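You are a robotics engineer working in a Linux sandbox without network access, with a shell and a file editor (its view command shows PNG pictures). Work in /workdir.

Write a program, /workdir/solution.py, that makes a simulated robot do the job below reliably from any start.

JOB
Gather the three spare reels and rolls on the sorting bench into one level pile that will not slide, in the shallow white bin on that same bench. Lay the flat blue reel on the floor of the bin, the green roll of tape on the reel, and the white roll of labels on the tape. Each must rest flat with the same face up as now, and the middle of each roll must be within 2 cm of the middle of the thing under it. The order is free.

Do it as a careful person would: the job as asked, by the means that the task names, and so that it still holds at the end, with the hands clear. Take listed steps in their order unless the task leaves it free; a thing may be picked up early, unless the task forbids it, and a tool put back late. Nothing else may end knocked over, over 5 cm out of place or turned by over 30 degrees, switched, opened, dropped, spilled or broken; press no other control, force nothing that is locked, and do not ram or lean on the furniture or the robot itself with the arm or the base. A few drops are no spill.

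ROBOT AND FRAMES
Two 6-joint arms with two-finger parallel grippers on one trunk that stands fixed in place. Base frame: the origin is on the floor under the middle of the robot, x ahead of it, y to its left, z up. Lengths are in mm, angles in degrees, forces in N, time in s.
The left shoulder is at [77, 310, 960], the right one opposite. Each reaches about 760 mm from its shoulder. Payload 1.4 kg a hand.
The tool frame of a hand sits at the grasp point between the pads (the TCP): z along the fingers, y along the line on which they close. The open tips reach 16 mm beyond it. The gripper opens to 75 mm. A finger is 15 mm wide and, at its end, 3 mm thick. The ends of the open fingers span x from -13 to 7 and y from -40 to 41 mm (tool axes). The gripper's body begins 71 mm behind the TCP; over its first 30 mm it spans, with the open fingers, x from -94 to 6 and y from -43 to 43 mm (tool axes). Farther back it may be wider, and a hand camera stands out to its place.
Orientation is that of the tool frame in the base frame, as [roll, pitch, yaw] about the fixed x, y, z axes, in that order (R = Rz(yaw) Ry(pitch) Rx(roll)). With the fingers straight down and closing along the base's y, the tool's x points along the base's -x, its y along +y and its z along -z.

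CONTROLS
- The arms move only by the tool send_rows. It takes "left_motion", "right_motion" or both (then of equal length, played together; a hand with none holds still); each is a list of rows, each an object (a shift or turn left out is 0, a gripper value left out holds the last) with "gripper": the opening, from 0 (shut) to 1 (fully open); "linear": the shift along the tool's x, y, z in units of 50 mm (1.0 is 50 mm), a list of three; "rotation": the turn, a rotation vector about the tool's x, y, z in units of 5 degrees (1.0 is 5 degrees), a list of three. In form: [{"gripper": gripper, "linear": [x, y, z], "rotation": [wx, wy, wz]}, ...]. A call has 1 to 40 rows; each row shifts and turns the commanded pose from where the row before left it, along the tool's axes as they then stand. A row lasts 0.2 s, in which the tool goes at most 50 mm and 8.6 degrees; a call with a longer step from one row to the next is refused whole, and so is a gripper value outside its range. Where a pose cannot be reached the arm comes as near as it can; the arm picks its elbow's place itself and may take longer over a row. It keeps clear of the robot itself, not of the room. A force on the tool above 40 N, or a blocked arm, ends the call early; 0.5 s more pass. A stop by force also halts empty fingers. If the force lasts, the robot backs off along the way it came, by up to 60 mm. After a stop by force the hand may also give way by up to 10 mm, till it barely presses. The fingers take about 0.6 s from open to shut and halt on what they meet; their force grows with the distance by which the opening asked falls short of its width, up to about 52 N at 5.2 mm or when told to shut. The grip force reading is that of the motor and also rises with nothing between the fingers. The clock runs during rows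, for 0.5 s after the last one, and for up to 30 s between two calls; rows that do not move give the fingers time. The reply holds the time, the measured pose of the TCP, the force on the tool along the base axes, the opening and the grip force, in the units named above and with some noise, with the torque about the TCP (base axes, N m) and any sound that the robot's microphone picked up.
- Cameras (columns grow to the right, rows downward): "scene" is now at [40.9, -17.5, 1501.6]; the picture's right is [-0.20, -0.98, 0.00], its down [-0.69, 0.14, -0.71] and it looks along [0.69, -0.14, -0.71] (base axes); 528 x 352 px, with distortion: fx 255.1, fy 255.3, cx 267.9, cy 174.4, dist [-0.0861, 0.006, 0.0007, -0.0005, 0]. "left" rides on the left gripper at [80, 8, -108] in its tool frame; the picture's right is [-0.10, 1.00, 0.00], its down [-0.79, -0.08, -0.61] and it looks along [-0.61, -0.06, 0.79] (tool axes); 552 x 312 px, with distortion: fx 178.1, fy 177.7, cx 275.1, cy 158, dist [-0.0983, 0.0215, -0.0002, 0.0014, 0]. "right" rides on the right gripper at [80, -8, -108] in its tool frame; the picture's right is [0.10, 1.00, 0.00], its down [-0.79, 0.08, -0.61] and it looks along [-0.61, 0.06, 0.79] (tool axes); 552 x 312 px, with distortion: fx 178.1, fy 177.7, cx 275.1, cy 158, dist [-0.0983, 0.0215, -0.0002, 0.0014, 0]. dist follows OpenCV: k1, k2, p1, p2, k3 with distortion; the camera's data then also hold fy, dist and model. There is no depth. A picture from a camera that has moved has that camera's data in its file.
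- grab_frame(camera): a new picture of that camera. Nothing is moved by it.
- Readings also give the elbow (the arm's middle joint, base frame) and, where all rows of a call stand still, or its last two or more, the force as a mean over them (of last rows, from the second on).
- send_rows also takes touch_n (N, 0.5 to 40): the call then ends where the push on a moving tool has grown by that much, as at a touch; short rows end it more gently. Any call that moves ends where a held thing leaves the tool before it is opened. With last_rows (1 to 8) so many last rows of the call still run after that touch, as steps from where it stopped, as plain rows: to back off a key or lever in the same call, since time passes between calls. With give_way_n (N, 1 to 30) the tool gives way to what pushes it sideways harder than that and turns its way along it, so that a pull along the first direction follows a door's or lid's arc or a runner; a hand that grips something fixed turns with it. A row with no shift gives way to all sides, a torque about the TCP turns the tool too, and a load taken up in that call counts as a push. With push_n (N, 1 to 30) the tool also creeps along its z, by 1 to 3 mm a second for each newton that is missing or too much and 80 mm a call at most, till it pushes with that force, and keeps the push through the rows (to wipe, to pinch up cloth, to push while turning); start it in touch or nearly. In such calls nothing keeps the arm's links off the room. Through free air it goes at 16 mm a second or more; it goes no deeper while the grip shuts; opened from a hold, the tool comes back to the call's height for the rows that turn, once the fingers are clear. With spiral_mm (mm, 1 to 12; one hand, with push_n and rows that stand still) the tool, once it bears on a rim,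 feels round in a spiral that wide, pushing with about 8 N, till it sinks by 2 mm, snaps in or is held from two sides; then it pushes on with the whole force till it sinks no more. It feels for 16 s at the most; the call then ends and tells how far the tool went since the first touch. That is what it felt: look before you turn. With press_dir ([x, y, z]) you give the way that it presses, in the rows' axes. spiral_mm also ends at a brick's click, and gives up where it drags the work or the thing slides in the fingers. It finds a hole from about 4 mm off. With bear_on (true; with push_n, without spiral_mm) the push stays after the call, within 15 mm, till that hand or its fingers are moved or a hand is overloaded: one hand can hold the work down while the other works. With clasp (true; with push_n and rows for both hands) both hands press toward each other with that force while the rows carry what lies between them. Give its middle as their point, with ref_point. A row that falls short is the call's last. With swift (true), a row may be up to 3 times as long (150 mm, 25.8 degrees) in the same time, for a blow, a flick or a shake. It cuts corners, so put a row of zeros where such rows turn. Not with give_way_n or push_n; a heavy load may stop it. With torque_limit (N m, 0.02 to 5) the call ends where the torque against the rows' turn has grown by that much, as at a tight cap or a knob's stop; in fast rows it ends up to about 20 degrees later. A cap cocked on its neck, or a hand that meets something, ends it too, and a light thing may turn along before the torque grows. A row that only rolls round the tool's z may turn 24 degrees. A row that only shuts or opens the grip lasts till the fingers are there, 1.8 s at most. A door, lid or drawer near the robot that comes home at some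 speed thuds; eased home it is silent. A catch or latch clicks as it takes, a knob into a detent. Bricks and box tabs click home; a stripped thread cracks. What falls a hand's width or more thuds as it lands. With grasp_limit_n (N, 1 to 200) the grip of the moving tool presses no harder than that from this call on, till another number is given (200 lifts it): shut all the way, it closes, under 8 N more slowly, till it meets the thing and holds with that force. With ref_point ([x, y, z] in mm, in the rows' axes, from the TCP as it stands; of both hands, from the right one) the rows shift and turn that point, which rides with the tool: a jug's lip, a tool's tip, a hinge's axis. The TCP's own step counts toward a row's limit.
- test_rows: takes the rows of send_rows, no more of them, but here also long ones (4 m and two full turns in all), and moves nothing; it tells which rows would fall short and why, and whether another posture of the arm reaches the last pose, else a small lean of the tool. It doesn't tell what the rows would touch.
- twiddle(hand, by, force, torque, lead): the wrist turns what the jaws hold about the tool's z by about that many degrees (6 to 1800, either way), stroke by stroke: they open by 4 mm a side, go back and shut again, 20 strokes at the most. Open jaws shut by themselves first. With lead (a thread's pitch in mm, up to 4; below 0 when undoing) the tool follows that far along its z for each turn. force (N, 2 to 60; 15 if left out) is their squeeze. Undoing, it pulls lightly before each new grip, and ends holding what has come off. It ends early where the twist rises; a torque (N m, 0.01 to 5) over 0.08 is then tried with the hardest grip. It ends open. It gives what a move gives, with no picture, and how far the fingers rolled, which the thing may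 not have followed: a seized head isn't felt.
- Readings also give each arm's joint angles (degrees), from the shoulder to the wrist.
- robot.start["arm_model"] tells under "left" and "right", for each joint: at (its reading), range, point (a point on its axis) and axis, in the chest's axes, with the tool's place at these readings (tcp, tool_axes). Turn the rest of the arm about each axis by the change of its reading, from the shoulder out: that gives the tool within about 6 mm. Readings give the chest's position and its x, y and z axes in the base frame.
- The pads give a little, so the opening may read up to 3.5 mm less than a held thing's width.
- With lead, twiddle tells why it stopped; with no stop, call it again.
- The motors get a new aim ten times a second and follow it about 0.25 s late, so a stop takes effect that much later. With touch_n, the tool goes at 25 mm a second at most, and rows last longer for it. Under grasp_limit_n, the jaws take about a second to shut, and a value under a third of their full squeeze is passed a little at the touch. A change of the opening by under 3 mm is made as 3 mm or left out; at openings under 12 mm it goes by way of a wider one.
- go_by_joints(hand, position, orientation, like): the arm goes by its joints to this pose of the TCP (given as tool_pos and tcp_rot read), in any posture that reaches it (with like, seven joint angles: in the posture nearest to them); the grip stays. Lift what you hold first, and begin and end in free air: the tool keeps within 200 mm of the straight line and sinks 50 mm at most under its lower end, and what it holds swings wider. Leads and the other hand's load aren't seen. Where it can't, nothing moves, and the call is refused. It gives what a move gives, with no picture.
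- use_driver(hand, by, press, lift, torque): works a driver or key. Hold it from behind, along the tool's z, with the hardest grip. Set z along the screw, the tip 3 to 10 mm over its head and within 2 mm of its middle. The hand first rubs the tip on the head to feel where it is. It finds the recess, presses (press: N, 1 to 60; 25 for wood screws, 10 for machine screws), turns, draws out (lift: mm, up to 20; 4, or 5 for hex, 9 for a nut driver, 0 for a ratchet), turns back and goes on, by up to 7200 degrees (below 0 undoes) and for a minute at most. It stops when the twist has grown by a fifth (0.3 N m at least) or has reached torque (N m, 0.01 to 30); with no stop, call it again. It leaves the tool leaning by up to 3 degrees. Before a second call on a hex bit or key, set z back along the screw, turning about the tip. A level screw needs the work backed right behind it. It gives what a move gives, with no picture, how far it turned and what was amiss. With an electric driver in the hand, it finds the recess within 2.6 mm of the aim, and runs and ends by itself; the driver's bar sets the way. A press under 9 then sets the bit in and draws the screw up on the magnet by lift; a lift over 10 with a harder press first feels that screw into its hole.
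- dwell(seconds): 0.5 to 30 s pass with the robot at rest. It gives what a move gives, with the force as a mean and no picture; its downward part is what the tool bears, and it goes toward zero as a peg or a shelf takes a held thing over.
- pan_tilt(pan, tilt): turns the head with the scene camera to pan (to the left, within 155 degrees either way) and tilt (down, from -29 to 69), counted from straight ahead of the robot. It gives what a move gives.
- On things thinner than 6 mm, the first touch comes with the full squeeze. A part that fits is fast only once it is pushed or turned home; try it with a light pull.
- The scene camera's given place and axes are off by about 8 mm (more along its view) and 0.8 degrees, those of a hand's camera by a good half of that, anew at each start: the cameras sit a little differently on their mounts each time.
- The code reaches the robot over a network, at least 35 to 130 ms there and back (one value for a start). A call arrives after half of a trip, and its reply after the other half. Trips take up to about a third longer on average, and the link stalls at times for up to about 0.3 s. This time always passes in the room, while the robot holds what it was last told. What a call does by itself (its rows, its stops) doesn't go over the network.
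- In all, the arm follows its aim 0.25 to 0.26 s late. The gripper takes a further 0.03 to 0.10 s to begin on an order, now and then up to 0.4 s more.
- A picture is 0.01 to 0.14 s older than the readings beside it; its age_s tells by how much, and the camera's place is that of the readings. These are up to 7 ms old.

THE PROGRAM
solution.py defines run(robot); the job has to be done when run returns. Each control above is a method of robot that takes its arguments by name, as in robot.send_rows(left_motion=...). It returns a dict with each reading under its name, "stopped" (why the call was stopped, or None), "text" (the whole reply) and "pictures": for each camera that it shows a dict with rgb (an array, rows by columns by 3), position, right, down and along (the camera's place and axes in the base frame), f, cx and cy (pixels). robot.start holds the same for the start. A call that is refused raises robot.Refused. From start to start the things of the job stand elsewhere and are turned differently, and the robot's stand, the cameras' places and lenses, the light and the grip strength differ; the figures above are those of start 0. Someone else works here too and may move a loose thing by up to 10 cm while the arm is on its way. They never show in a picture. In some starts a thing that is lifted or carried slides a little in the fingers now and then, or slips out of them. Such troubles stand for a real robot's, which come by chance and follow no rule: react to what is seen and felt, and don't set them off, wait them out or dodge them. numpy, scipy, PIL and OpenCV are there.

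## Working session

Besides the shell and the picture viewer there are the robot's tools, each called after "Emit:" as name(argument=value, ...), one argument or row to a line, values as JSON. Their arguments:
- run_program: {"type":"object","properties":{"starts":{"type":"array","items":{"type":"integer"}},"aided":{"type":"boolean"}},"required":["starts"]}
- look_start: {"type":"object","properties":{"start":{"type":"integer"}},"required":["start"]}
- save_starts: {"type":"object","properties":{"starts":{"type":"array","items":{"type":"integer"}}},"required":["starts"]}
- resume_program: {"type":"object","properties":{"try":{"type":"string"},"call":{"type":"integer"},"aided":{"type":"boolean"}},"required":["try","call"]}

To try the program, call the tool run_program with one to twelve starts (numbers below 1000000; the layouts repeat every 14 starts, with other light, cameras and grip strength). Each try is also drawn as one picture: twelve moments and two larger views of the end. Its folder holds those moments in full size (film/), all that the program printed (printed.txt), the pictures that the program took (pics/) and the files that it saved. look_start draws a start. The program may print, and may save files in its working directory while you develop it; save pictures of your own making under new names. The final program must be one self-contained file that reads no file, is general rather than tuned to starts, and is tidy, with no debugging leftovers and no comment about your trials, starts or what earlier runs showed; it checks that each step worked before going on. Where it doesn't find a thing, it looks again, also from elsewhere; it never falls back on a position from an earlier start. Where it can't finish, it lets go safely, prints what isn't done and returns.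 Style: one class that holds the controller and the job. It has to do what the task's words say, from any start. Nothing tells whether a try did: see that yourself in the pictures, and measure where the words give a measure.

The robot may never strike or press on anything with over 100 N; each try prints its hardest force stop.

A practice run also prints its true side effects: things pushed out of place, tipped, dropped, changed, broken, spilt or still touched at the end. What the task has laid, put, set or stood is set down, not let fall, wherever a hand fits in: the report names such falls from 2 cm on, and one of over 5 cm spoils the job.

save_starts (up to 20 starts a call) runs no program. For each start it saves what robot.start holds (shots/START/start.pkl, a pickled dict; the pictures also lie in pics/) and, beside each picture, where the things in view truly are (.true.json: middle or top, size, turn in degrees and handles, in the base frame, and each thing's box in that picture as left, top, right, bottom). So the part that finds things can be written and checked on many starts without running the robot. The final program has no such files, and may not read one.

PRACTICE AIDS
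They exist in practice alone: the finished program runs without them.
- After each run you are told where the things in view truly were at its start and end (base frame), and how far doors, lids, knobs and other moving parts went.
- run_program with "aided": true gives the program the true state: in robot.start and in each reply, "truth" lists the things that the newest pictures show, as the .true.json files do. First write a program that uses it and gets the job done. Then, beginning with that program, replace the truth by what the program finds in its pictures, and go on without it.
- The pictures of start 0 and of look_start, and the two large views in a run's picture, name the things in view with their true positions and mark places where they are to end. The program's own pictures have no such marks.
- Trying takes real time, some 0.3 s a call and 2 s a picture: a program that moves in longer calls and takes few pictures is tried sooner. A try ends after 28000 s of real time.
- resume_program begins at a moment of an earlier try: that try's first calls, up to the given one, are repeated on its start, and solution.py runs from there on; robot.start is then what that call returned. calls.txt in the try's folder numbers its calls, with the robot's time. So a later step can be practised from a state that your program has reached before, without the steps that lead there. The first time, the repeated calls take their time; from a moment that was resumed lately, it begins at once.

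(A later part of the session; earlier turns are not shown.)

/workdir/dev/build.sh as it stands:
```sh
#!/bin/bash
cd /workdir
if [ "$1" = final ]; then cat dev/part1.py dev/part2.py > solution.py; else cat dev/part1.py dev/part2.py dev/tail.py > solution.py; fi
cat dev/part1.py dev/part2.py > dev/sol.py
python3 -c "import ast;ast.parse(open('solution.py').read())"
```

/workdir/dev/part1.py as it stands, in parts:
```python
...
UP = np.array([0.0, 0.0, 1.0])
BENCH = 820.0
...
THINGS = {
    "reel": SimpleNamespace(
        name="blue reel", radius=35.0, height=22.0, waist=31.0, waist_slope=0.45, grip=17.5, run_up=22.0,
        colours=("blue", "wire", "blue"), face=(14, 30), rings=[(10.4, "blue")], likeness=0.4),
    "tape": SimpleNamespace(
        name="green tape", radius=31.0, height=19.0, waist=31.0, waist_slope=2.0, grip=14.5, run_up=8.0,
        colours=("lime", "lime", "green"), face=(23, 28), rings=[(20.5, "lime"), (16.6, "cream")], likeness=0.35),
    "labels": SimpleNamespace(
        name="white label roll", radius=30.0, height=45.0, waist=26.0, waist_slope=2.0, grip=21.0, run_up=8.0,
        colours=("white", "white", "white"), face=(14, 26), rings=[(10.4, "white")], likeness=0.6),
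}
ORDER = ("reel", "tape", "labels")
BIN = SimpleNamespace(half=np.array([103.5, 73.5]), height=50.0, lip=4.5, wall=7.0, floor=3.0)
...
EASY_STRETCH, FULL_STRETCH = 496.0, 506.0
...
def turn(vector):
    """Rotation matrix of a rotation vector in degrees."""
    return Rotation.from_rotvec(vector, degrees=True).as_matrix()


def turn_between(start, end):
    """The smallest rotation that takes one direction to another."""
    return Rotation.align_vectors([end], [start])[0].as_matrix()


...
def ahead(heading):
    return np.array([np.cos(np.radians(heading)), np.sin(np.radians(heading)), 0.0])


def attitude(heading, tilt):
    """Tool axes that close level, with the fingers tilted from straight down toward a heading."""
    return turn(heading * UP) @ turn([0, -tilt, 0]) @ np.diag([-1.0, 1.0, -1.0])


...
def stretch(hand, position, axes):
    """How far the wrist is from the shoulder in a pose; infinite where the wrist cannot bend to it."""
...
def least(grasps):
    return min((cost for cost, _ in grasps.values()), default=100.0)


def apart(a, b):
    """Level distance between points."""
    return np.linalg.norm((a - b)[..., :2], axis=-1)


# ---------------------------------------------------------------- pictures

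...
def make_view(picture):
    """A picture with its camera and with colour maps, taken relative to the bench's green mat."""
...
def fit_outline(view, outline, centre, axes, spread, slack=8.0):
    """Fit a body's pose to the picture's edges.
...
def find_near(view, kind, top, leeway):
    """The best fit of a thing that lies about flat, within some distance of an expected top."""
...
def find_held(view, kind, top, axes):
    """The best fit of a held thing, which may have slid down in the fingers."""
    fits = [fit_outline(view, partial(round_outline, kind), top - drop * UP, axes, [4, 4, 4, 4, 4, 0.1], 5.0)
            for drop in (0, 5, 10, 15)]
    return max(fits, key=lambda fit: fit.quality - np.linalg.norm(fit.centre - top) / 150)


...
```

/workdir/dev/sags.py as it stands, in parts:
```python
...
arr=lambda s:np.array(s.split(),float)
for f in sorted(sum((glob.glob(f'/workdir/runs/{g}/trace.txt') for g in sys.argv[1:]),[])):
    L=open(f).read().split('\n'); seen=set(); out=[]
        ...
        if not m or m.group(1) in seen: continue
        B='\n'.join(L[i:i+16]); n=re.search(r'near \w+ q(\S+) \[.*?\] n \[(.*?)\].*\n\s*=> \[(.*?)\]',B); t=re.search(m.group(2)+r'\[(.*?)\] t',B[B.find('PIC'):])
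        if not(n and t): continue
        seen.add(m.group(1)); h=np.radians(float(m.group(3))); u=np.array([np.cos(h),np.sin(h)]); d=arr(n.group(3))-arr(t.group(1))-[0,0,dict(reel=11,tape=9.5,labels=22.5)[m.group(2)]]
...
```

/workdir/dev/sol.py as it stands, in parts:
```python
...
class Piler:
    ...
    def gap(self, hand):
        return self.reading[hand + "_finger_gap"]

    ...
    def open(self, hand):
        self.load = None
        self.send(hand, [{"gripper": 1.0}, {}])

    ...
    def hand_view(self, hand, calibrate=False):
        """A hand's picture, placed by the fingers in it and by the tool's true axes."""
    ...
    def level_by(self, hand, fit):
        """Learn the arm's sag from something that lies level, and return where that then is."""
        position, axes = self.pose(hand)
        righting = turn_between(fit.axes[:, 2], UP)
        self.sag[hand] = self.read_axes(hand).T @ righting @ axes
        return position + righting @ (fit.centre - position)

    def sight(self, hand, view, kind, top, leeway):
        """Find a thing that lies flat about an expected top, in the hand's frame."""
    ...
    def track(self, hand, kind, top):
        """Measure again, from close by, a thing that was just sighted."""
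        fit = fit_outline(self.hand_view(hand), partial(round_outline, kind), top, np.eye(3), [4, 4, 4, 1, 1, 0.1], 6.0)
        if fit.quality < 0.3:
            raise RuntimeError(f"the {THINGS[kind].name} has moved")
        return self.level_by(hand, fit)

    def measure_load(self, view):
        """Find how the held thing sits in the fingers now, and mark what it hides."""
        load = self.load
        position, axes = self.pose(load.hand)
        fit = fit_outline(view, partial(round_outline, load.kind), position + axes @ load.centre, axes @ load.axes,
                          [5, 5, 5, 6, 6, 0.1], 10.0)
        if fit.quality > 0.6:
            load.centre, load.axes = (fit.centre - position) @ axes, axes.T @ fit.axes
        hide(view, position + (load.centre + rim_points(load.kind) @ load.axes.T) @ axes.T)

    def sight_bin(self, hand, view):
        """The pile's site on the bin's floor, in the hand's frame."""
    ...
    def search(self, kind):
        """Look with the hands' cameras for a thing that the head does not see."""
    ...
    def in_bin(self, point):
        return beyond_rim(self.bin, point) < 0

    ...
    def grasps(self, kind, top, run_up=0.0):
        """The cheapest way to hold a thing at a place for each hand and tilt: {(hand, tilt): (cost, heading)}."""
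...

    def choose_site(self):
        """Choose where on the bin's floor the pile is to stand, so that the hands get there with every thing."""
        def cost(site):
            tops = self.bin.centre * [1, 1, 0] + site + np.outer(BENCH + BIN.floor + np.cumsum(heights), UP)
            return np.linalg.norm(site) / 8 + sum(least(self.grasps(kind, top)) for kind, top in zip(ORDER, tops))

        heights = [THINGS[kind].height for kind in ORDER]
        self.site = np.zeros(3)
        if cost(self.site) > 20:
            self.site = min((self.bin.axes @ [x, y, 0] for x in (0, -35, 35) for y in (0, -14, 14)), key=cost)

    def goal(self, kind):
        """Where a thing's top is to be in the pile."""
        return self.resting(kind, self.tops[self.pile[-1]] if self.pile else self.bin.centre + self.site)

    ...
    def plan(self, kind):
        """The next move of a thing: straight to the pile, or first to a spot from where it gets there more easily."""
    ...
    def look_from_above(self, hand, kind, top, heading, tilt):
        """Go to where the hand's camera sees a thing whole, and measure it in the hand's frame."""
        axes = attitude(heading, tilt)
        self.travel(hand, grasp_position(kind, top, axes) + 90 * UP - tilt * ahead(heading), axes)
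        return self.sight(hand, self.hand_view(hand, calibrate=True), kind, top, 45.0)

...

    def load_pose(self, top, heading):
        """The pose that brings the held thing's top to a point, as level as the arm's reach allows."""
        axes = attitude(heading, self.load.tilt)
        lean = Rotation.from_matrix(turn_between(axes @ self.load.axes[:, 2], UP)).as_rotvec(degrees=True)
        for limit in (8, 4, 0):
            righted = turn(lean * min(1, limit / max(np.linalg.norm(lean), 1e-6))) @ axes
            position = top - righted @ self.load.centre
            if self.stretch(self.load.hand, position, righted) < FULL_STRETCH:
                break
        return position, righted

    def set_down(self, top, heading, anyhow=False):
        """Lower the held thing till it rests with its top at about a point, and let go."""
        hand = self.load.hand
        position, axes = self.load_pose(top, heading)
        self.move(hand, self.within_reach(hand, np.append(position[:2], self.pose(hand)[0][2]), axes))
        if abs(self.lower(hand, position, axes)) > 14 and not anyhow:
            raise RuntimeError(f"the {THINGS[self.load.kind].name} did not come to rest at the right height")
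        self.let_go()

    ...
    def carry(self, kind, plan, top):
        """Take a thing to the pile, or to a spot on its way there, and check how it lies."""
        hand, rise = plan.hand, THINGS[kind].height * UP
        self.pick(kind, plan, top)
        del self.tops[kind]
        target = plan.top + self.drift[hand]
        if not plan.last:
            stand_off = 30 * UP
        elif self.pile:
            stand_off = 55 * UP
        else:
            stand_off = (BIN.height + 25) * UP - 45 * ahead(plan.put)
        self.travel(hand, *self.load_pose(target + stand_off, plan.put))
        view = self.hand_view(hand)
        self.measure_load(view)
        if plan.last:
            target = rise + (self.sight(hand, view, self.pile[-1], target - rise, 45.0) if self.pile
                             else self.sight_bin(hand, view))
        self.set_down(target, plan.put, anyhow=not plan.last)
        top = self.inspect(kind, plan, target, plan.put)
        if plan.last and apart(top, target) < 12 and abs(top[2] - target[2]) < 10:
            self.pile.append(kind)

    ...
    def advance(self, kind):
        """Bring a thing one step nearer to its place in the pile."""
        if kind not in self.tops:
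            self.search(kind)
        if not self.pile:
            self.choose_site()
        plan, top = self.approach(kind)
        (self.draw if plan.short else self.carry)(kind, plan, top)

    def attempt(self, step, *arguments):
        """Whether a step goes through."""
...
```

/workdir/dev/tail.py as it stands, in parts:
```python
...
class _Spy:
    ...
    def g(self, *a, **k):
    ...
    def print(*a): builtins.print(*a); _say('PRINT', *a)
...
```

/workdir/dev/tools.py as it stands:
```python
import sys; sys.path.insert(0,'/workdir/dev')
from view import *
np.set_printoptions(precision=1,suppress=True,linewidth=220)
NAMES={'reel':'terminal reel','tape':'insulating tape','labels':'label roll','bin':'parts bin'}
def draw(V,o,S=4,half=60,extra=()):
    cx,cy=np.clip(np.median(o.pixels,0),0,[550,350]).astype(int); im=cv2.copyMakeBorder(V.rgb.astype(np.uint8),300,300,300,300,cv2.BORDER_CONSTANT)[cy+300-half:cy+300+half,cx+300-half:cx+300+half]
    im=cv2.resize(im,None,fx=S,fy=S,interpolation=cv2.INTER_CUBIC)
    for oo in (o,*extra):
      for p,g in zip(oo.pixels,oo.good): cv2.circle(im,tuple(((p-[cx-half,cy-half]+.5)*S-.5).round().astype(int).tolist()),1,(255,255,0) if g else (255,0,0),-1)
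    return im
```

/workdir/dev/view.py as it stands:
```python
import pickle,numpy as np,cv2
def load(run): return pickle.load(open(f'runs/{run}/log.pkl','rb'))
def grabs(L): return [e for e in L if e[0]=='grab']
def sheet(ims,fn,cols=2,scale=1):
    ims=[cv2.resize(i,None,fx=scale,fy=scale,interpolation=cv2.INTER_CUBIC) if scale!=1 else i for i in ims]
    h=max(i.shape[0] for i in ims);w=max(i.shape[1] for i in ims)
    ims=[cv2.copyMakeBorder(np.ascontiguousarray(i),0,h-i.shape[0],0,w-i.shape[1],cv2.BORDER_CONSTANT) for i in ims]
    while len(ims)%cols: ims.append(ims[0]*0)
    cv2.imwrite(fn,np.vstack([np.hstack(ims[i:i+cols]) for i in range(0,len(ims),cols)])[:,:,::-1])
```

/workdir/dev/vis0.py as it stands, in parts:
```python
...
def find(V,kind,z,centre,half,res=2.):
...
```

```bash
cd /workdir && python3 - <<'E'
def rep(s,a,b):
    assert s.count(a)==1,(s.count(a),a); return s.replace(a,b)
p=open('dev/part1.py').read()
p=rep(p,'rings=[(10.4, "blue")], likeness=0.4)','rings=[(10.4, "blue")], likeness=0.44)')
p=rep(p,'likeness=0.35','likeness=0.25')
p=rep(p,'likeness=0.6)','likeness=0.65)')
open('dev/part1.py','w').write(p)
p=open('dev/part2.py').read()
p=rep(p,'''        """Measure again, from close by, a thing that was just sighted."""
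        fit = fit_outline(self.hand_view(hand), partial(round_outline, kind), top, np.eye(3), [4, 4, 4, 1, 1, 0.1], 6.0)
        if fit.quality < 0.3:
            raise RuntimeError(f"the {THINGS[kind].name} has moved")
        return self.level_by(hand, fit)
''','''        """Measure again, from close by, a thing that was just sighted. In the bin a wall may hide it."""
        fit = fit_outline(self.hand_view(hand), partial(round_outline, kind), top, np.eye(3), [4, 4, 4, 1, 1, 0.1], 6.0)
        if fit.quality < 0.2 and not self.in_bin(top):
            raise RuntimeError(f"the {THINGS[kind].name} has moved")
        return self.level_by(hand, fit) if fit.quality > 0.45 else top
''')
p=rep(p,'''        fit = fit_outline(view, partial(round_outline, load.kind), position + axes @ load.centre, axes @ load.axes,
                          [5, 5, 5, 6, 6, 0.1], 10.0)
        if fit.quality > 0.6:''','''        fit = find_held(view, load.kind, position + axes @ load.centre, axes @ load.axes)
        if fit.quality > 0.5:''')
a=p.index('    def choose_site'); b=p.index('    def goal(')
p=p[:a]+'''    def site_cost(self, point, first):
        """How hard it is to build the pile at a point of the bin's floor, from a given thing on."""
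        heights = BENCH + BIN.floor + np.cumsum([THINGS[kind].height for kind in ORDER])
        return sum(least(self.grasps(kind, np.append(point[:2], z))) for kind, z in list(zip(ORDER, heights))[first:])

    def choose_site(self):
        """Choose where the pile is to stand: in the bin's middle, unless the hands get there badly."""
        sites = [self.bin.axes @ [x, y, 0] for x in (0, -35, 35) for y in (0, -14, 14)]
        if self.site_cost(self.bin.centre, 0) < 20:
            self.site = sites[0]
        else:
            self.site = min(sites, key=lambda site: self.site_cost(self.bin.centre + site, 0) + np.linalg.norm(site) / 8)

'''+p[b:]
p=rep(p,'''axes) + 90 * UP - tilt * ahead(heading), axes)''','''axes) + (65 + tilt) * UP - tilt * ahead(heading), axes)''')
a=p.index('    def load_pose'); b=p.index('    def set_down')
p=p[:a]+'''    def load_pose(self, top, heading):
        """The pose that brings the held thing's top to a point, level or, at the end of the arm's reach, nearly so."""
        axes = attitude(heading, self.load.tilt)
        lean = Rotation.from_matrix(turn_between(axes @ self.load.axes[:, 2], UP)).as_rotvec(degrees=True)
        level = turn(lean * min(1, 8 / max(np.linalg.norm(lean), 1e-6))) @ axes
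        for extra in (0, 2, 4, 6):
            axes = level @ turn([0, -extra, 0])
            position = top - axes @ self.load.centre
            if self.stretch(self.load.hand, position, axes) < FULL_STRETCH:
                break
        return position, axes

'''+p[b:]
p=rep(p,'stand_off = 55 * UP','stand_off = (30 + plan.tilt) * UP')
p=rep(p,'''            target = rise + (self.sight(hand, view, self.pile[-1], target - rise, 45.0) if self.pile
                             else self.sight_bin(hand, view))
''','''            target = rise + (self.sight(hand, view, self.pile[-1], target - rise, 45.0) if self.pile
                             else self.sight_bin(hand, view))
            if apart(target, plan.top + self.drift[hand]) > 30:
                raise RuntimeError("the white bin has moved")
            self.drift[hand] = target - plan.top
''')
p=rep(p,'''        if not self.pile:
            self.choose_site()
''','''        if not self.pile:
            if self.in_bin(self.tops[kind]) and self.site_cost(self.tops[kind], 1) < 60:
                self.pile.append(kind)
                return
            self.choose_site()
''')
open('dev/part2.py','w').write(p)
E
dev/build.sh; python3 - <<'E'
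import sys; sys.path.insert(0,'/workdir/dev')
from sol import *
a=attitude(20,30); print(np.allclose(a@turn([0,-4,0]),attitude(20,34)))
E
```

```text
True
```

Emit:
run_program(
  starts=[15,29,43,41,14,16,17,18],
  aided=true,
)

```text
start 15: the program ran to its end; ended at 183 s after 141 calls; force stops 0; side effects: none; picture: runs/012_start15/film.png
truly, at the start (base frame, mm): terminal reel middle [739.0, 194.0, 831.0], turned 111.0 degrees; parts bin middle [510.0, -44.0, 845.0], turned 14.0 degrees; insulating tape middle [480.0, 179.0, 829.0], turned 87.0 degrees; label roll middle [637.0, -314.0, 842.0], turned -129.0 degrees; pinion motor middle [492.0, 493.0, 841.0], turned 64.0 degrees; pinion motor middle [488.0, 446.0, 841.0], turned 158.0 degrees; pinion motor middle [492.0, 402.0, 841.0], turned 57.0 degrees; pinion motor middle [493.0, 354.0, 841.0], turned 27.0 degrees; pinion motor middle [539.0, 490.0, 841.0], turned -58.0 degrees; pinion motor middle [538.0, 446.0, 841.0], turned 46.0 degrees; pinion motor middle [488.0, 309.0, 841.0], turned 166.0 degrees; pinion motor middle [536.0, 401.0, 841.0], turned 131.0 degrees; pinion motor middle [537.0, 355.0, 841.0], turned 96.0 degrees; parts tray middle [560.0, 400.0, 828.0], turned -90.0 degrees; pinion motor middle [582.0, 491.0, 841.0], turned -145.0 degrees; pinion motor middle [583.0, 448.0, 841.0], turned 117.0 degrees
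truly, at the end (base frame, mm): terminal reel middle [512.0, -50.0, 835.0], turned 115.0 degrees; parts bin middle [510.0, -44.0, 845.0], turned 14.0 degrees; insulating tape middle [516.0, -54.0, 855.0], turned 65.0 degrees; label roll middle [515.0, -53.0, 887.0], turned -98.0 degrees; pinion motor middle [492.0, 493.0, 841.0], turned 64.0 degrees; pinion motor middle [488.0, 446.0, 841.0], turned 158.0 degrees; pinion motor middle [492.0, 402.0, 841.0], turned 57.0 degrees
The pile is in the white bin.
time 183.1 pics 33 calls 141

start 29: the program ran to its end; ended at 281 s after 231 calls; force stops 0; side effects: none; picture: runs/012_start29/film.png
truly, at the start (base frame, mm): parts bin middle [510.0, -44.0, 845.0], turned 14.0 degrees; insulating tape middle [480.0, 179.0, 829.0], turned 87.0 degrees; pinion motor middle [488.0, 309.0, 841.0], turned 166.0 degrees; pinion motor middle [493.0, 354.0, 841.0], turned 27.0 degrees; pinion motor middle [539.0, 308.0, 841.0], turned 27.0 degrees; pinion motor middle [537.0, 355.0, 841.0], turned 96.0 degrees; pinion motor middle [492.0, 402.0, 841.0], turned 57.0 degrees; pinion motor middle [582.0, 307.0, 841.0], turned -103.0 degrees
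truly, at the end (base frame, mm): terminal reel middle [511.0, -48.0, 835.0], turned 74.0 degrees; parts bin middle [510.0, -44.0, 845.0], turned 14.0 degrees; insulating tape middle [515.0, -54.0, 855.0], turned 66.0 degrees; label roll middle [517.0, -52.0, 887.0], turned -99.0 degrees; pinion motor middle [492.0, 493.0, 841.0], turned 64.0 degrees; pinion motor middle [488.0, 446.0, 841.0], turned 158.0 degrees; pinion motor middle [492.0, 402.0, 841.0], turned 57.0 degrees
Trouble: the white label roll slipped out of the fingers.
The pile is in the white bin.
time 281.2 pics 51 calls 231

start 43: the program ran to its end; ended at 127 s after 103 calls; force stops 0; side effects: none; picture: runs/012_start43/film.png
truly, at the start (base frame, mm): terminal reel middle [739.0, 194.0, 831.0], turned 111.0 degrees; parts bin middle [510.0, -44.0, 845.0], turned 14.0 degrees; insulating tape middle [480.0, 179.0, 829.0], turned 87.0 degrees; label roll middle [637.0, -314.0, 842.0], turned -129.0 degrees; pinion motor middle [492.0, 493.0, 841.0], turned 64.0 degrees; pinion motor middle [488.0, 446.0, 841.0], turned 158.0 degrees; pinion motor middle [492.0, 402.0, 841.0], turned 57.0 degrees; pinion motor middle [493.0, 354.0, 841.0], turned 27.0 degrees; pinion motor middle [539.0, 490.0, 841.0], turned -58.0 degrees; pinion motor middle [538.0, 446.0, 841.0], turned 46.0 degrees; pinion motor middle [488.0, 309.0, 841.0], turned 166.0 degrees; pinion motor middle [536.0, 401.0, 841.0], turned 131.0 degrees; pinion motor middle [537.0, 355.0, 841.0], turned 96.0 degrees; parts tray middle [560.0, 400.0, 828.0], turned -90.0 degrees; pinion motor middle [582.0, 491.0, 841.0], turned -145.0 degrees; pinion motor middle [583.0, 448.0, 841.0], turned 117.0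 degrees
truly, at the end (base frame, mm): terminal reel middle [507.0, -45.0, 835.0], turned 47.0 degrees; parts bin middle [510.0, -44.0, 845.0], turned 14.0 degrees; insulating tape middle [512.0, -49.0, 855.0], turned 67.0 degrees; label roll middle [513.0, -45.0, 887.0], turned -99.0 degrees; pinion motor middle [492.0, 493.0, 841.0], turned 64.0 degrees; pinion motor middle [488.0, 446.0, 841.0], turned 158.0 degrees; pinion motor middle [492.0, 402.0, 841.0], turned 57.0 degrees
The pile is in the white bin.
time 127.3 pics 24 calls 103

start 41: the program ran to its end; ended at 223 s after 190 calls; force stops 0; side effects: none; picture: runs/012_start41/film.png
truly, at the start (base frame, mm): terminal reel middle [560.0, 200.0, 831.0], turned -111.0 degrees; parts bin middle [646.0, -60.0, 845.0], turned 91.0 degrees; insulating tape middle [513.0, -31.0, 829.0], turned -50.0 degrees; label roll middle [661.0, -332.0, 842.0], turned -71.0 degrees; pinion motor middle [538.0, 446.0, 841.0], turned 158.0 degrees; pinion motor middle [542.0, 493.0, 841.0], turned 64.0 degrees; pinion motor middle [542.0, 402.0, 841.0], turned 57.0 degrees; pinion motor middle [543.0, 354.0, 841.0], turned 27.0 degrees; pinion motor middle [538.0, 309.0, 841.0], turned 166.0 degrees; pinion motor middle [588.0, 446.0, 841.0], turned 46.0 degrees; pinion motor middle [589.0, 490.0, 841.0], turned -58.0 degrees; pinion motor middle [586.0, 401.0, 841.0], turned 131.0 degrees; pinion motor middle [587.0, 355.0, 841.0], turned 96.0 degrees; pinion motor middle [589.0, 308.0, 841.0], turned 27.0 degrees; parts tray middle [610.0, 400.0, 828.0], turned -90.0 degrees; pinion motor middle [633.0, 448.0, 841.0], turned 117.0 degrees
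truly, at the end (base frame, mm): terminal reel middle [643.0, -62.0, 835.0], turned -153.0 degrees; parts bin middle [646.0, -60.0, 845.0], turned 91.0 degrees; insulating tape middle [650.0, -65.0, 855.0], turned -59.0 degrees; label roll middle [655.0, -61.0, 887.0], turned -2.0 degrees
The pile is in the white bin.
time 223.1 pics 42 calls 190

start 14: the program ran to its end; ended at 181 s after 142 calls; force stops 0; side effects: none; picture: runs/012_start14/film.png
truly, at the start (base frame, mm): terminal reel middle [592.0, 223.0, 831.0], turned -177.0 degrees; parts bin middle [630.0, -104.0, 845.0], turned 89.0 degrees; insulating tape middle [411.0, -25.0, 829.0], turned 152.0 degrees; label roll middle [601.0, -285.0, 842.0], turned -18.0 degrees; pinion motor middle [538.0, 446.0, 841.0], turned 158.0 degrees; pinion motor middle [542.0, 493.0, 841.0], turned 64.0 degrees; pinion motor middle [542.0, 402.0, 841.0], turned 57.0 degrees; pinion motor middle [543.0, 354.0, 841.0], turned 27.0 degrees; pinion motor middle [538.0, 309.0, 841.0], turned 166.0 degrees; pinion motor middle [588.0, 446.0, 841.0], turned 46.0 degrees; pinion motor middle [589.0, 490.0, 841.0], turned -58.0 degrees; pinion motor middle [586.0, 401.0, 841.0], turned 131.0 degrees; pinion motor middle [587.0, 355.0, 841.0], turned 96.0 degrees; pinion motor middle [589.0, 308.0, 841.0], turned 27.0 degrees; parts tray middle [610.0, 400.0, 828.0], turned -90.0 degrees; pinion motor middle [633.0, 448.0, 841.0], turned 117.0 degrees
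truly, at the end (base frame, mm): terminal reel middle [623.0, -106.0, 835.0], turned 96.0 degrees; parts bin middle [630.0, -104.0, 845.0], turned 89.0 degrees; insulating tape middle [628.0, -107.0, 855.0], turned 133.0 degrees; label roll middle [632.0, -105.0, 887.0], turned -2.0 degrees
Trouble: the blue reel is not where it was.
The pile is in the white bin.
time 180.5 pics 35 calls 142

start 16: the program ran to its end; ended at 160 s after 127 calls; force stops 0; side effects: none; picture: runs/012_start16/film.png
truly, at the start (base frame, mm): terminal reel middle [591.0, 182.0, 831.0], turned 53.0 degrees; parts bin middle [542.0, -112.0, 845.0], turned 174.0 degrees; insulating tape middle [366.0, 207.0, 829.0], turned -92.0 degrees; label roll middle [632.0, -273.0, 842.0], turned -91.0 degrees; pinion motor middle [488.0, 446.0, 841.0], turned 158.0 degrees; pinion motor middle [492.0, 493.0, 841.0], turned 64.0 degrees; pinion motor middle [492.0, 402.0, 841.0], turned 57.0 degrees; pinion motor middle [493.0, 354.0, 841.0], turned 27.0 degrees; pinion motor middle [539.0, 490.0, 841.0], turned -58.0 degrees; pinion motor middle [538.0, 446.0, 841.0], turned 46.0 degrees; pinion motor middle [488.0, 309.0, 841.0], turned 166.0 degrees; pinion motor middle [536.0, 401.0, 841.0], turned 131.0 degrees; pinion motor middle [537.0, 355.0, 841.0], turned 96.0 degrees; parts tray middle [560.0, 400.0, 828.0], turned -90.0 degrees; pinion motor middle [539.0, 308.0, 841.0], turned 27.0 degrees; pinion motor middle [582.0, 491.0, 841.0], turned -145.0 degrees
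truly, at the end (base frame, mm): terminal reel middle [544.0, -117.0, 835.0], turned 42.0 degrees; parts bin middle [542.0, -112.0, 845.0], turned 173.0 degrees; insulating tape middle [547.0, -117.0, 855.0], turned -116.0 degrees; label roll middle [550.0, -117.0, 887.0], turned -74.0 degrees; pinion motor middle [492.0, 493.0, 841.0], turned 64.0 degrees; pinion motor middle [488.0, 446.0, 841.0], turned 158.0 degrees; pinion motor middle [492.0, 402.0, 841.0], turned 57.0 degrees; pinion motor middle [539.0, 490.0, 841.0], turned -58.0 degrees; pinion motor middle [493.0, 354.0, 841.0], turned 27.0 degrees; pinion motor middle [538.0, 446.0, 841.0], turned 46.0 degrees
The pile is in the white bin.
time 160.0 pics 31 calls 127

start 17: the program ran to its end; ended at 124 s after 103 calls; force stops 0; side effects: none; picture: runs/012_start17/film.png
truly, at the start (base frame, mm): terminal reel middle [488.0, -4.0, 831.0], turned -117.0 degrees; parts bin middle [581.0, -182.0, 845.0], turned -99.0 degrees; insulating tape middle [438.0, -113.0, 829.0], turned 101.0 degrees; label roll middle [410.0, -402.0, 842.0], turned 126.0 degrees; pinion motor middle [543.0, 304.0, 841.0], turned 27.0 degrees; pinion motor middle [538.0, 259.0, 841.0], turned 166.0 degrees; pinion motor middle [542.0, 352.0, 841.0], turned 57.0 degrees; pinion motor middle [538.0, 396.0, 841.0], turned 158.0 degrees; pinion motor middle [542.0, 443.0, 841.0], turned 64.0 degrees; pinion motor middle [587.0, 305.0, 841.0], turned 96.0 degrees; pinion motor middle [586.0, 351.0, 841.0], turned 131.0 degrees; pinion motor middle [589.0, 258.0, 841.0], turned 27.0 degrees; pinion motor middle [588.0, 396.0, 841.0], turned 46.0 degrees; pinion motor middle [589.0, 440.0, 841.0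], turned -58.0 degrees; parts tray middle [610.0, 350.0, 828.0], turned -90.0 degrees; pinion motor middle [633.0, 303.0, 841.0], turned -122.0 degrees
truly, at the end (base frame, mm): terminal reel middle [584.0, -183.0, 835.0], turned -137.0 degrees; parts bin middle [581.0, -182.0, 845.0], turned -99.0 degrees; insulating tape middle [586.0, -185.0, 855.0], turned 88.0 degrees; label roll middle [590.0, -184.0, 887.0], turned 155.0 degrees
Trouble: the blue reel is not where it was.
The pile is in the white bin.
time 124.3 pics 25 calls 103

start 18: the program ran to its end; ended at 126 s after 95 calls; force stops 0; side effects: none; picture: runs/012_start18/film.png
truly, at the start (base frame, mm): terminal reel middle [566.0, 121.0, 831.0], turned -88.0 degrees; parts bin middle [465.0, -99.0, 845.0], turned 177.0 degrees; insulating tape middle [446.0, 260.0, 829.0], turned 75.0 degrees; label roll middle [467.0, -287.0, 842.0], turned -46.0 degrees; pinion motor middle [538.0, 496.0, 841.0], turned 158.0 degrees; pinion motor middle [542.0, 452.0, 841.0], turned 57.0 degrees; pinion motor middle [542.0, 543.0, 841.0], turned 64.0 degrees; pinion motor middle [543.0, 404.0, 841.0], turned 27.0 degrees; pinion motor middle [538.0, 359.0, 841.0], turned 166.0 degrees; pinion motor middle [588.0, 496.0, 841.0], turned 46.0 degrees; pinion motor middle [586.0, 451.0, 841.0], turned 131.0 degrees; pinion motor middle [589.0, 540.0, 841.0], turned -58.0 degrees; pinion motor middle [587.0, 405.0, 841.0], turned 96.0 degrees; pinion motor middle [589.0, 358.0, 841.0], turned 27.0 degrees; parts tray middle [610.0, 450.0, 828.0], turned -90.0 degrees; pinion motor middle [633.0, 498.0, 841.0], turned 117.0 degrees
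truly, at the end (base frame, mm): terminal reel middle [466.0, -96.0, 835.0], turned -140.0 degrees; parts bin middle [465.0, -99.0, 845.0], turned 177.0 degrees; insulating tape middle [469.0, -101.0, 855.0], turned 17.0 degrees; label roll middle [471.0, -99.0, 887.0], turned -7.0 degrees; pinion motor middle [542.0, 543.0, 841.0], turned 64.0 degrees; pinion motor middle [538.0, 496.0, 841.0], turned 158.0 degrees; pinion motor middle [542.0, 452.0, 841.0], turned 57.0 degrees
The pile is in the white bin.
time 126.4 pics 23 calls 95
```

```bash
cd /workdir && ls runs | tail -8 && cat > dev/brief.py <<'E'
"""brief.py glob : the steps of each try, with the set-down's error along and across the arm"""
import re,sys,glob,numpy as np
arr=lambda s:np.array(s.split(),float)
for f in sorted(sum((glob.glob(f'/workdir/runs/{g}/trace.txt') for g in sys.argv[1:]),[])):
    L=open(f).read().split('\n'); out=[]
    for i,l in enumerate(L):
        m=re.match(r'(carry|draw) (\w+) \{cost=(\S+) hand=(\w+) tilt=(\d+)',l)
        if l.startswith('PRINT Trouble'): out.append('!'+l[15:].replace('the ','')[:34])
        if not m: continue
        j=i+1
        while j<len(L) and L[j].startswith(' '): j+=1
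        B='\n'.join(L[i:j]); s='%s%s%s%s c%.0f n%d'%('D' if m.group(1)=='draw' else '',m.group(2)[0].upper(),m.group(4)[0],m.group(5),float(m.group(3)),len(re.findall(r'#\d+ t',B)))
        t=re.search(r'set_down \[(.*?)\]',B); e=re.findall(r'\n    => \[(.*?)\]',B[B.find('  inspect'):]) if '  inspect' in B else None; h=re.search(r'\n      => (-?[\d.]+)\n',B)
        if t and e:
            T=arr(t.group(1)); d=arr(e[-1])-T; u=T[:2]-[60,300 if m.group(4)=='left' else -300]; u/=np.linalg.norm(u)
            s+=' %s[%+.0f %+.0f z%+.0f h%+.0f]'%('' if 'last=True' in l else '~',d[:2]@u,d[1]*u[0]-d[0]*u[1],d[2],float(h.group(1)))
        out.append(s)
    print(f.split('/')[-2][4:].replace('start',''),' | '.join(out))
E
python3 dev/brief.py '012*'; for s in 14 17; do grep -B9 "PRINT Trouble" runs/012_start$s/trace.txt | grep "PIC\|near" | cut -c1-150; done
```

```text
012_start14
012_start15
012_start16
012_start17
012_start18
012_start29
012_start41
012_start43
14 Rl30 c19 n1 | !blue reel is not where it was. | Rl15 c14 n23 ~[-1 +1 z-0 h+1] | Rr40 c8 n24 [-5 +2 z+1 h-1] | Tr40 c7 n21 [+3 -0 z+3 h+2] | Lr45 c9 n23 [+7 -1 z-2 h+2]
15 Rl55 c28 n25 ~[+7 +3 z+3 h+3] | Rr20 c4 n24 [+1 -2 z-1 h-0] | Tl30 c5 n22 [+2 +1 z+3 h+3] | Lr30 c4 n22 [+2 -3 z+0 h+1]
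16 Rl20 c10 n21 ~[+0 -0 z+1 h+1] | Rr20 c3 n21 [+2 -3 z-1 h+0] | Tr30 c6 n20 [+1 -6 z+2 h+2] | Lr30 c4 n24 [+3 -2 z-2 h-1]
17 Rr25 c3 n1 | !blue reel is not where it was. | Rr35 c8 n21 [+6 +1 z-2 h+0] | Tr25 c3 n22 [-1 -1 z+2 h+3] | Lr30 c4 n22 [+5 -4 z-1 h+1]
18 Rl30 c8 n20 [+1 +3 z-0 h-0] | Tl30 c4 n21 [+2 +6 z+2 h+2] | Lr35 c6 n21 [+4 +1 z-0 h+0]
29 DRl55 c19 n31 | Rl55 c26 n41 ~[+1 -0 z-2 h-2] | Rr20 c6 n28 [+1 -2 z-1 h-1] | Tl35 c6 n20 [+5 +2 z+1 h+2] | Lr30 c4 n12 | !white label roll slipped out of fi | Lr30 c4 n26 [+5 -2 z-2 h-1]
41 Rl20 c23 n22 ~[+0 +2 z+1 h+1] | Rr40 c12 n39 [+2 +0 z+1 h+0] | Tr45 c9 n20 [+2 -1 z+1 h+3] | Lr45 c12 n34 [+18 -0 z-6 h+2] | Lr45 c11 n22 [+8 +0 z-1 h+2]
43 Rl55 c27 n23 [-1 +0 z-1 h+6] | Tl30 c5 n21 [+4 +1 z+2 h+3] | Lr30 c4 n25 [+5 +2 z-0 h+1]
    #8 PIC 3 left reel[495. 231. 831.] t0 tape[411. -25. 829.] t0 labels[ 601. -285.  842.] t0 bin[ 630. -104.  845.] t0
      near reel q0.10 [584.2 237.2 828.8] n [ 0.1 -0.4] doubt [4.2 5.4 3.7 2.9]
    #8 PIC 3 right reel[574.  24. 831.] t0 tape[ 438. -113.  829.] t0 labels[ 410. -402.  842.] t0 bin[ 581. -182.  845.] t0
      near reel q0.20 [506.4 -23.6 855.2] n [0.4 0.1] doubt [9.1 5.5 6.1 3.1]
```

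```bash
cd /workdir && grep -A200 "^carry labels" runs/012_start41/trace.txt | grep -B22 -A40 -m1 "measure_load" | grep -v "rise\|settle\|track" | sed -e 's/reel\[643.*\] t0 labels/labels/' -e 's/ bin\[.*//' | cut -c1-160; grep -h "bin\[" runs/012_start16/trace.txt | sed -e 's/.*bin/bin/' | uniq -c; python3 - <<'E'
import sys; sys.path.insert(0,'/workdir/dev')
from tools import *
L=load('012_start16'); print([(g[5],g[4]['parts bin'].get('turn')) for g in grabs(L)][::3], grabs(L)[0][4]['parts bin'].keys())
E
```

```text
      #134 t158.9 r 3 rows -> [ 656.9 -320.3  870.2] F [1.9 1.5 0.8] gap 75.1 0.0 
      #135 t159.9 r 2 rows -> [ 652.1 -321.7  861. ] F [ 2.6  0.5 -0.2] gap 75.1 0.1 
      #136 t160.9 r 2 rows -> [ 653.  -321.6  861.7] F [ 3.8  1.5 -2. ] gap 75.1 0.0 
      #137 t162.0 r 2 rows -> [ 653.5 -320.6  862.1] F [-0.6 -0.6 -1.9] gap 75.1 0.0 
      #138 PIC 32 right labels[ 661. -332.  842.] t0
      fit labels q0.87 [ 658.5 -328.1  874.1] moved [-2.2 -1.2  0.5] n [-0.3 -0.3] doubt [0.5 0.6 0.3 0.5]
      => [ 658.6 -328.   874.1]
      #139 t163.2 r 2 rows -> [ 654.9 -321.8  874.5] F [7.6 1.  0.2] gap 75.1 0.1 
      #140 t164.2 r 2 rows -> [ 652.8 -322.   871.3] F [ 5.6  1.9 -0.2] gap 75.1 0.1 
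      #141 PIC 33 right labels[ 661. -332.  842.] t0
      fit labels q0.78 [ 657.6 -327.8  873.9] moved [-1.   0.2 -0.2] n [-0.3  0. ] doubt [0.5 0.5 0.3 0.5]
      => [ 657.6 -327.8  873.9]
    #142 t166.2 r 2 rows -> [ 651.7 -322.   870.5] F [6.1 1.7 0.1] gap 58.1 25.0 
  travel right [643.1 -61.3 985. ] R(h22 t48.8 r-0.2)
      #143 t167.4 r 3 rows -> [ 647.7 -322.1  882.8] F [-0.5  0.6 -3.7] gap 58.1 24.9 
      #144 t168.4 r 2 rows -> [ 652.2 -321.6  897.7] F [-2.5 -0.3 -3.4] gap 58.1 24.9 
    #145 t171.9 r 14 rows -> [633.3 -70.1 993.7] F [-3.  -0.9 -2.1] gap 58.1 25.2 
  #146 PIC 34 right labels[649. -66. 967.] t4
  measure_load view
    fit labels q0.80 [638.6 -68.9 997.8] moved [-2.1 -1.8  0.1] n [-4.1 -0.7] doubt [0.8 0.6 0.4 0.7]
    fit labels q0.78 [638.8 -68.8 997.7] moved [-2.  -1.7  5. ] n [-4.3 -0.8] doubt [0.8 0.6 0.4 0.7]
    fit labels q0.40 [633.8 -70.7 991.6] moved [-6.9 -3.6  3.9] n [-5.2 -0.4] doubt [0.9 0.8 0.8 1.5]
    fit labels q0.28 [635.5 -70.6 983.9] moved [-5.2 -3.5  1.1] n [-4.9 -2.2] doubt [1.  0.9 0.4 1.4]
  sight right view tape [650.6 -58.3 868.9] 45.0
    near tape q0.86 [638.3 -66.1 873. ] n [-0.3  0.5] doubt [0.9 0.4 0.9 0.7]
    => [637.7 -65.1 873. ]
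  set_down [637.7 -65.1 918. ] 22.3
    #147 t173.1 r 2 rows -> [618.5 -72.2 991.6] F [-0.1  0.3 -1.1] gap 58.1 25.0 
    lower right [632.2 -66.4 914.3] R(h22 t45.3 r-0.3)
        #148 t175.0 r 6 rows -> [634.6 -65.4 940.1] F [-0.8 -0.5  1.5] gap 58.1 25.0 
        #149 t176.0 r 2 rows -> [632.2 -65.5 928.4] F [2.  0.1 1.3] gap 58.1 24.9 
      #150 t177.0 r 2 rows -> [632.7 -64.3 925.4] F [ 0.2 -0.3  1.8] gap 58.1 25.5 
      #151 t178.1 r 2 rows -> [632.5 -64.4 921.5] F [-0.4 -0.7  0.6] gap 58.1 25.3 
      #152 t179.1 r 2 rows -> [633.5 -64.4 915.6] F [2.1 0.2 0.7] gap 58.1 25.1 
      #153 t180.1 r 2 rows -> [637.5 -62.7 915.8] F [5.3 1.5 2.6] gap 58.1 25.3 
      => 1.5
    #154 t181.8 r 2 rows -> [637.8 -63.2 916.1] F [-0.1  0.   0.3] gap 75.1 0.1 
      #155 t183.0 r 3 rows -> [636.5 -63.4 942.6] F [-5.1 -1.5 -2.8] gap 75.1 0.1 
      #156 t184.0 r 2 rows -> [637.6 -63.1 950.5] F [-0.3 -0.5 -0.8] gap 75.1 0.0 
  inspect labels {cost=12.0 hand=right tilt=45 take=-47.7 short=0 put=22.3 top=[662.7 -63.  909. ] last=True} [637.7 -65.1 918. ] 22.3
    look_from_above right labels [637.7 -65.1 918. ] 22.3 45
      travel right [ 588.2  -85.4 1023.3] R(h22 t45.0 r0.0)
          #157 t185.1 r 2 rows -> [637.  -62.7 959.1] F [-3.6 -2.4 -1.9] gap 75.1 0.1 
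        #158 t186.7 r 5 rows -> [ 592.7  -82.5 1021.3] F [6.1 2.4 1.3] gap 75.1 0.2 
      #159 PIC 35 right labels[653. -59. 887.] t0
      fit 75.1 q0.88 [-0.7 -3.3  2.8] moved [-0.7  0.7  2.8] n [-0.  0.] doubt [0.2 0.1 0.7 0. ]
      sight right view labels [637.7 -65.1 918. ] 45.0
        near labels q0.91 [653.2 -59.  911.7] n [0.5 0.1] doubt [0.7 0.4 0.6 0.7]
        => [654.1 -58.7 912.3]
      => [654.1 -58.7 912.3]
    => [654.1 -58.7 912.3]
approach labels
  plan labels
    => {cost=11.1 hand=right tilt=50 take=22.1 short=0 put=22.1 top=[662.7 -63.  909. ] last=True}
  park left
  look_from_above right labels [654.1 -58.7 918. ] 22.1 50
     31 bin[ 542. -112.  845.] t0
[(1, None), (4, None), (7, None), (10, None), (13, None), (16, None), (19, None), (22, None), (25, None), (28, None), (31, None)] dict_keys(['name', 'centre', 'size', 'yaw', 'tilt', 'foot_top_z'])
```

```bash
cd /workdir && cat > dev/t21.py <<'E'
"""thing relative to the bin, from one hand picture"""
from tools import *; from sol import *
import glob,sys
E=[]
for d in sorted(sum((glob.glob(f'runs/{g}/log.pkl') for g in sys.argv[1:]),[])):
    run=d.split('/')[1]; L=load(run); G={e[5]:e for e in grabs(L)}; out=[]
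    for e in L:
        if e[0]!='near' or e[4]<40: continue
        g=G[e[1]]; h=g[1]; kind=e[2]; tb=g[4]['parts bin']; tr=g[4][NAMES[kind]]
        if g[3][h+'_finger_gap']<73 or apart(np.array(tb['centre']),np.array(tr['centre']))>50: continue
        V=make_view(g[2]['pictures'][h]); V.origin,V.axes=e[5],e[6]; V.shown=np.unpackbits(e[7])[:V.shown.size].reshape(V.shown.shape).astype(np.float32)
        f=find_near(V,kind,e[3],45.); rng=np.random.default_rng(e[1])
        mid=np.array(tb['centre'])+[0,0,25]+f.centre-np.array(tr['centre'])-[0,0,THINGS[kind].height/2]+rng.normal(0,[5,5,2]); yaw=tb['yaw']+rng.normal(0,1)
        b=fit_outline(V,bin_outline,mid,turn_between(UP,f.axes[:,2])@turn(yaw*UP),[15,15,6,1.5,1.5,4],14.)
        rel=turn_between(b.axes[:,2],UP)@(f.centre-b.centre); err=rel-(np.array(tr['centre'])+[0,0,THINGS[kind].height/2]-np.array(tb['centre'])-[0,0,25])
        out.append('%s q%.2f %s'%(kind[0],b.quality,np.round(err).astype(int))); E.append((ORDER.index(kind),*err))
    print(run,' | '.join(out), {g[4]['parts bin']['yaw'] for g in G.values()})
E=np.array(E)
for k in range(3): print(E[E[:,0]==k,1:].mean(0),E[E[:,0]==k,1:].std(0))
E
python3 dev/t21.py '010*' '012*'
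```

```text
010_start1 r q1.00 [ 2  3 -4] | t q0.98 [ 1 -1  0] | l q1.00 [ 2  1 -1] {14.0}
010_start13 r q1.00 [ 3  1 -2] | t q0.98 [1 0 0] | l q0.86 [2 1 0] {91.0}
010_start15 r q1.00 [ 2  4 -3] | r q0.99 [ 0  3 -1] | r q0.98 [ 1 -3 -2] | r q0.98 [ 1 -3 -2] {14.0}
010_start27 r q0.99 [ 2  0 -2] | t q1.00 [1 1 1] | l q0.90 [1 2 0] {91.0}
012_start14 r q0.98 [ 2  0 -2] | t q0.98 [0 0 1] | l q0.85 [ 3  1 -1] {89.0}
012_start15 r q0.99 [ 1  3 -3] | t q0.61 [-2 13  4] | l q1.00 [ 2  1 -1] {14.0}
012_start16 r q1.00 [ 2  2 -2] | t q1.00 [1 1 1] | l q1.00 [ 2  2 -1] {173.0, 174.0}
012_start17 r q1.00 [ 3  0 -3] | t q0.99 [ 1  1 -1] | l q0.91 [ 2  0 -1] {-99.0}
012_start18 r q0.95 [ 1 -3 -3] | t q0.99 [ 1 -1  0] | l q1.00 [ 4  2 -2] {177.0}
012_start29 r q1.00 [ 2  2 -3] | t q1.00 [ 2 -1  0] | l q1.00 [ 2  1 -1] {14.0}
012_start41 r q0.98 [ 2  0 -2] | t q1.00 [1 1 0] | l q0.87 [0 1 0] | l q0.84 [1 0 0] | l q0.84 [0 0 0] {91.0}
012_start43 r q1.00 [ 0 -3 -1] | t q1.00 [ 1 -1  0] | l q1.00 [ 3  1 -1] {14.0}
[ 1.5  0.5 -2.3] [1.  2.4 0.7]
[0.8 1.  0.6] [0.9 3.9 1.3]
[ 1.9  1.  -0.6] [1.  0.6 0.6]
```

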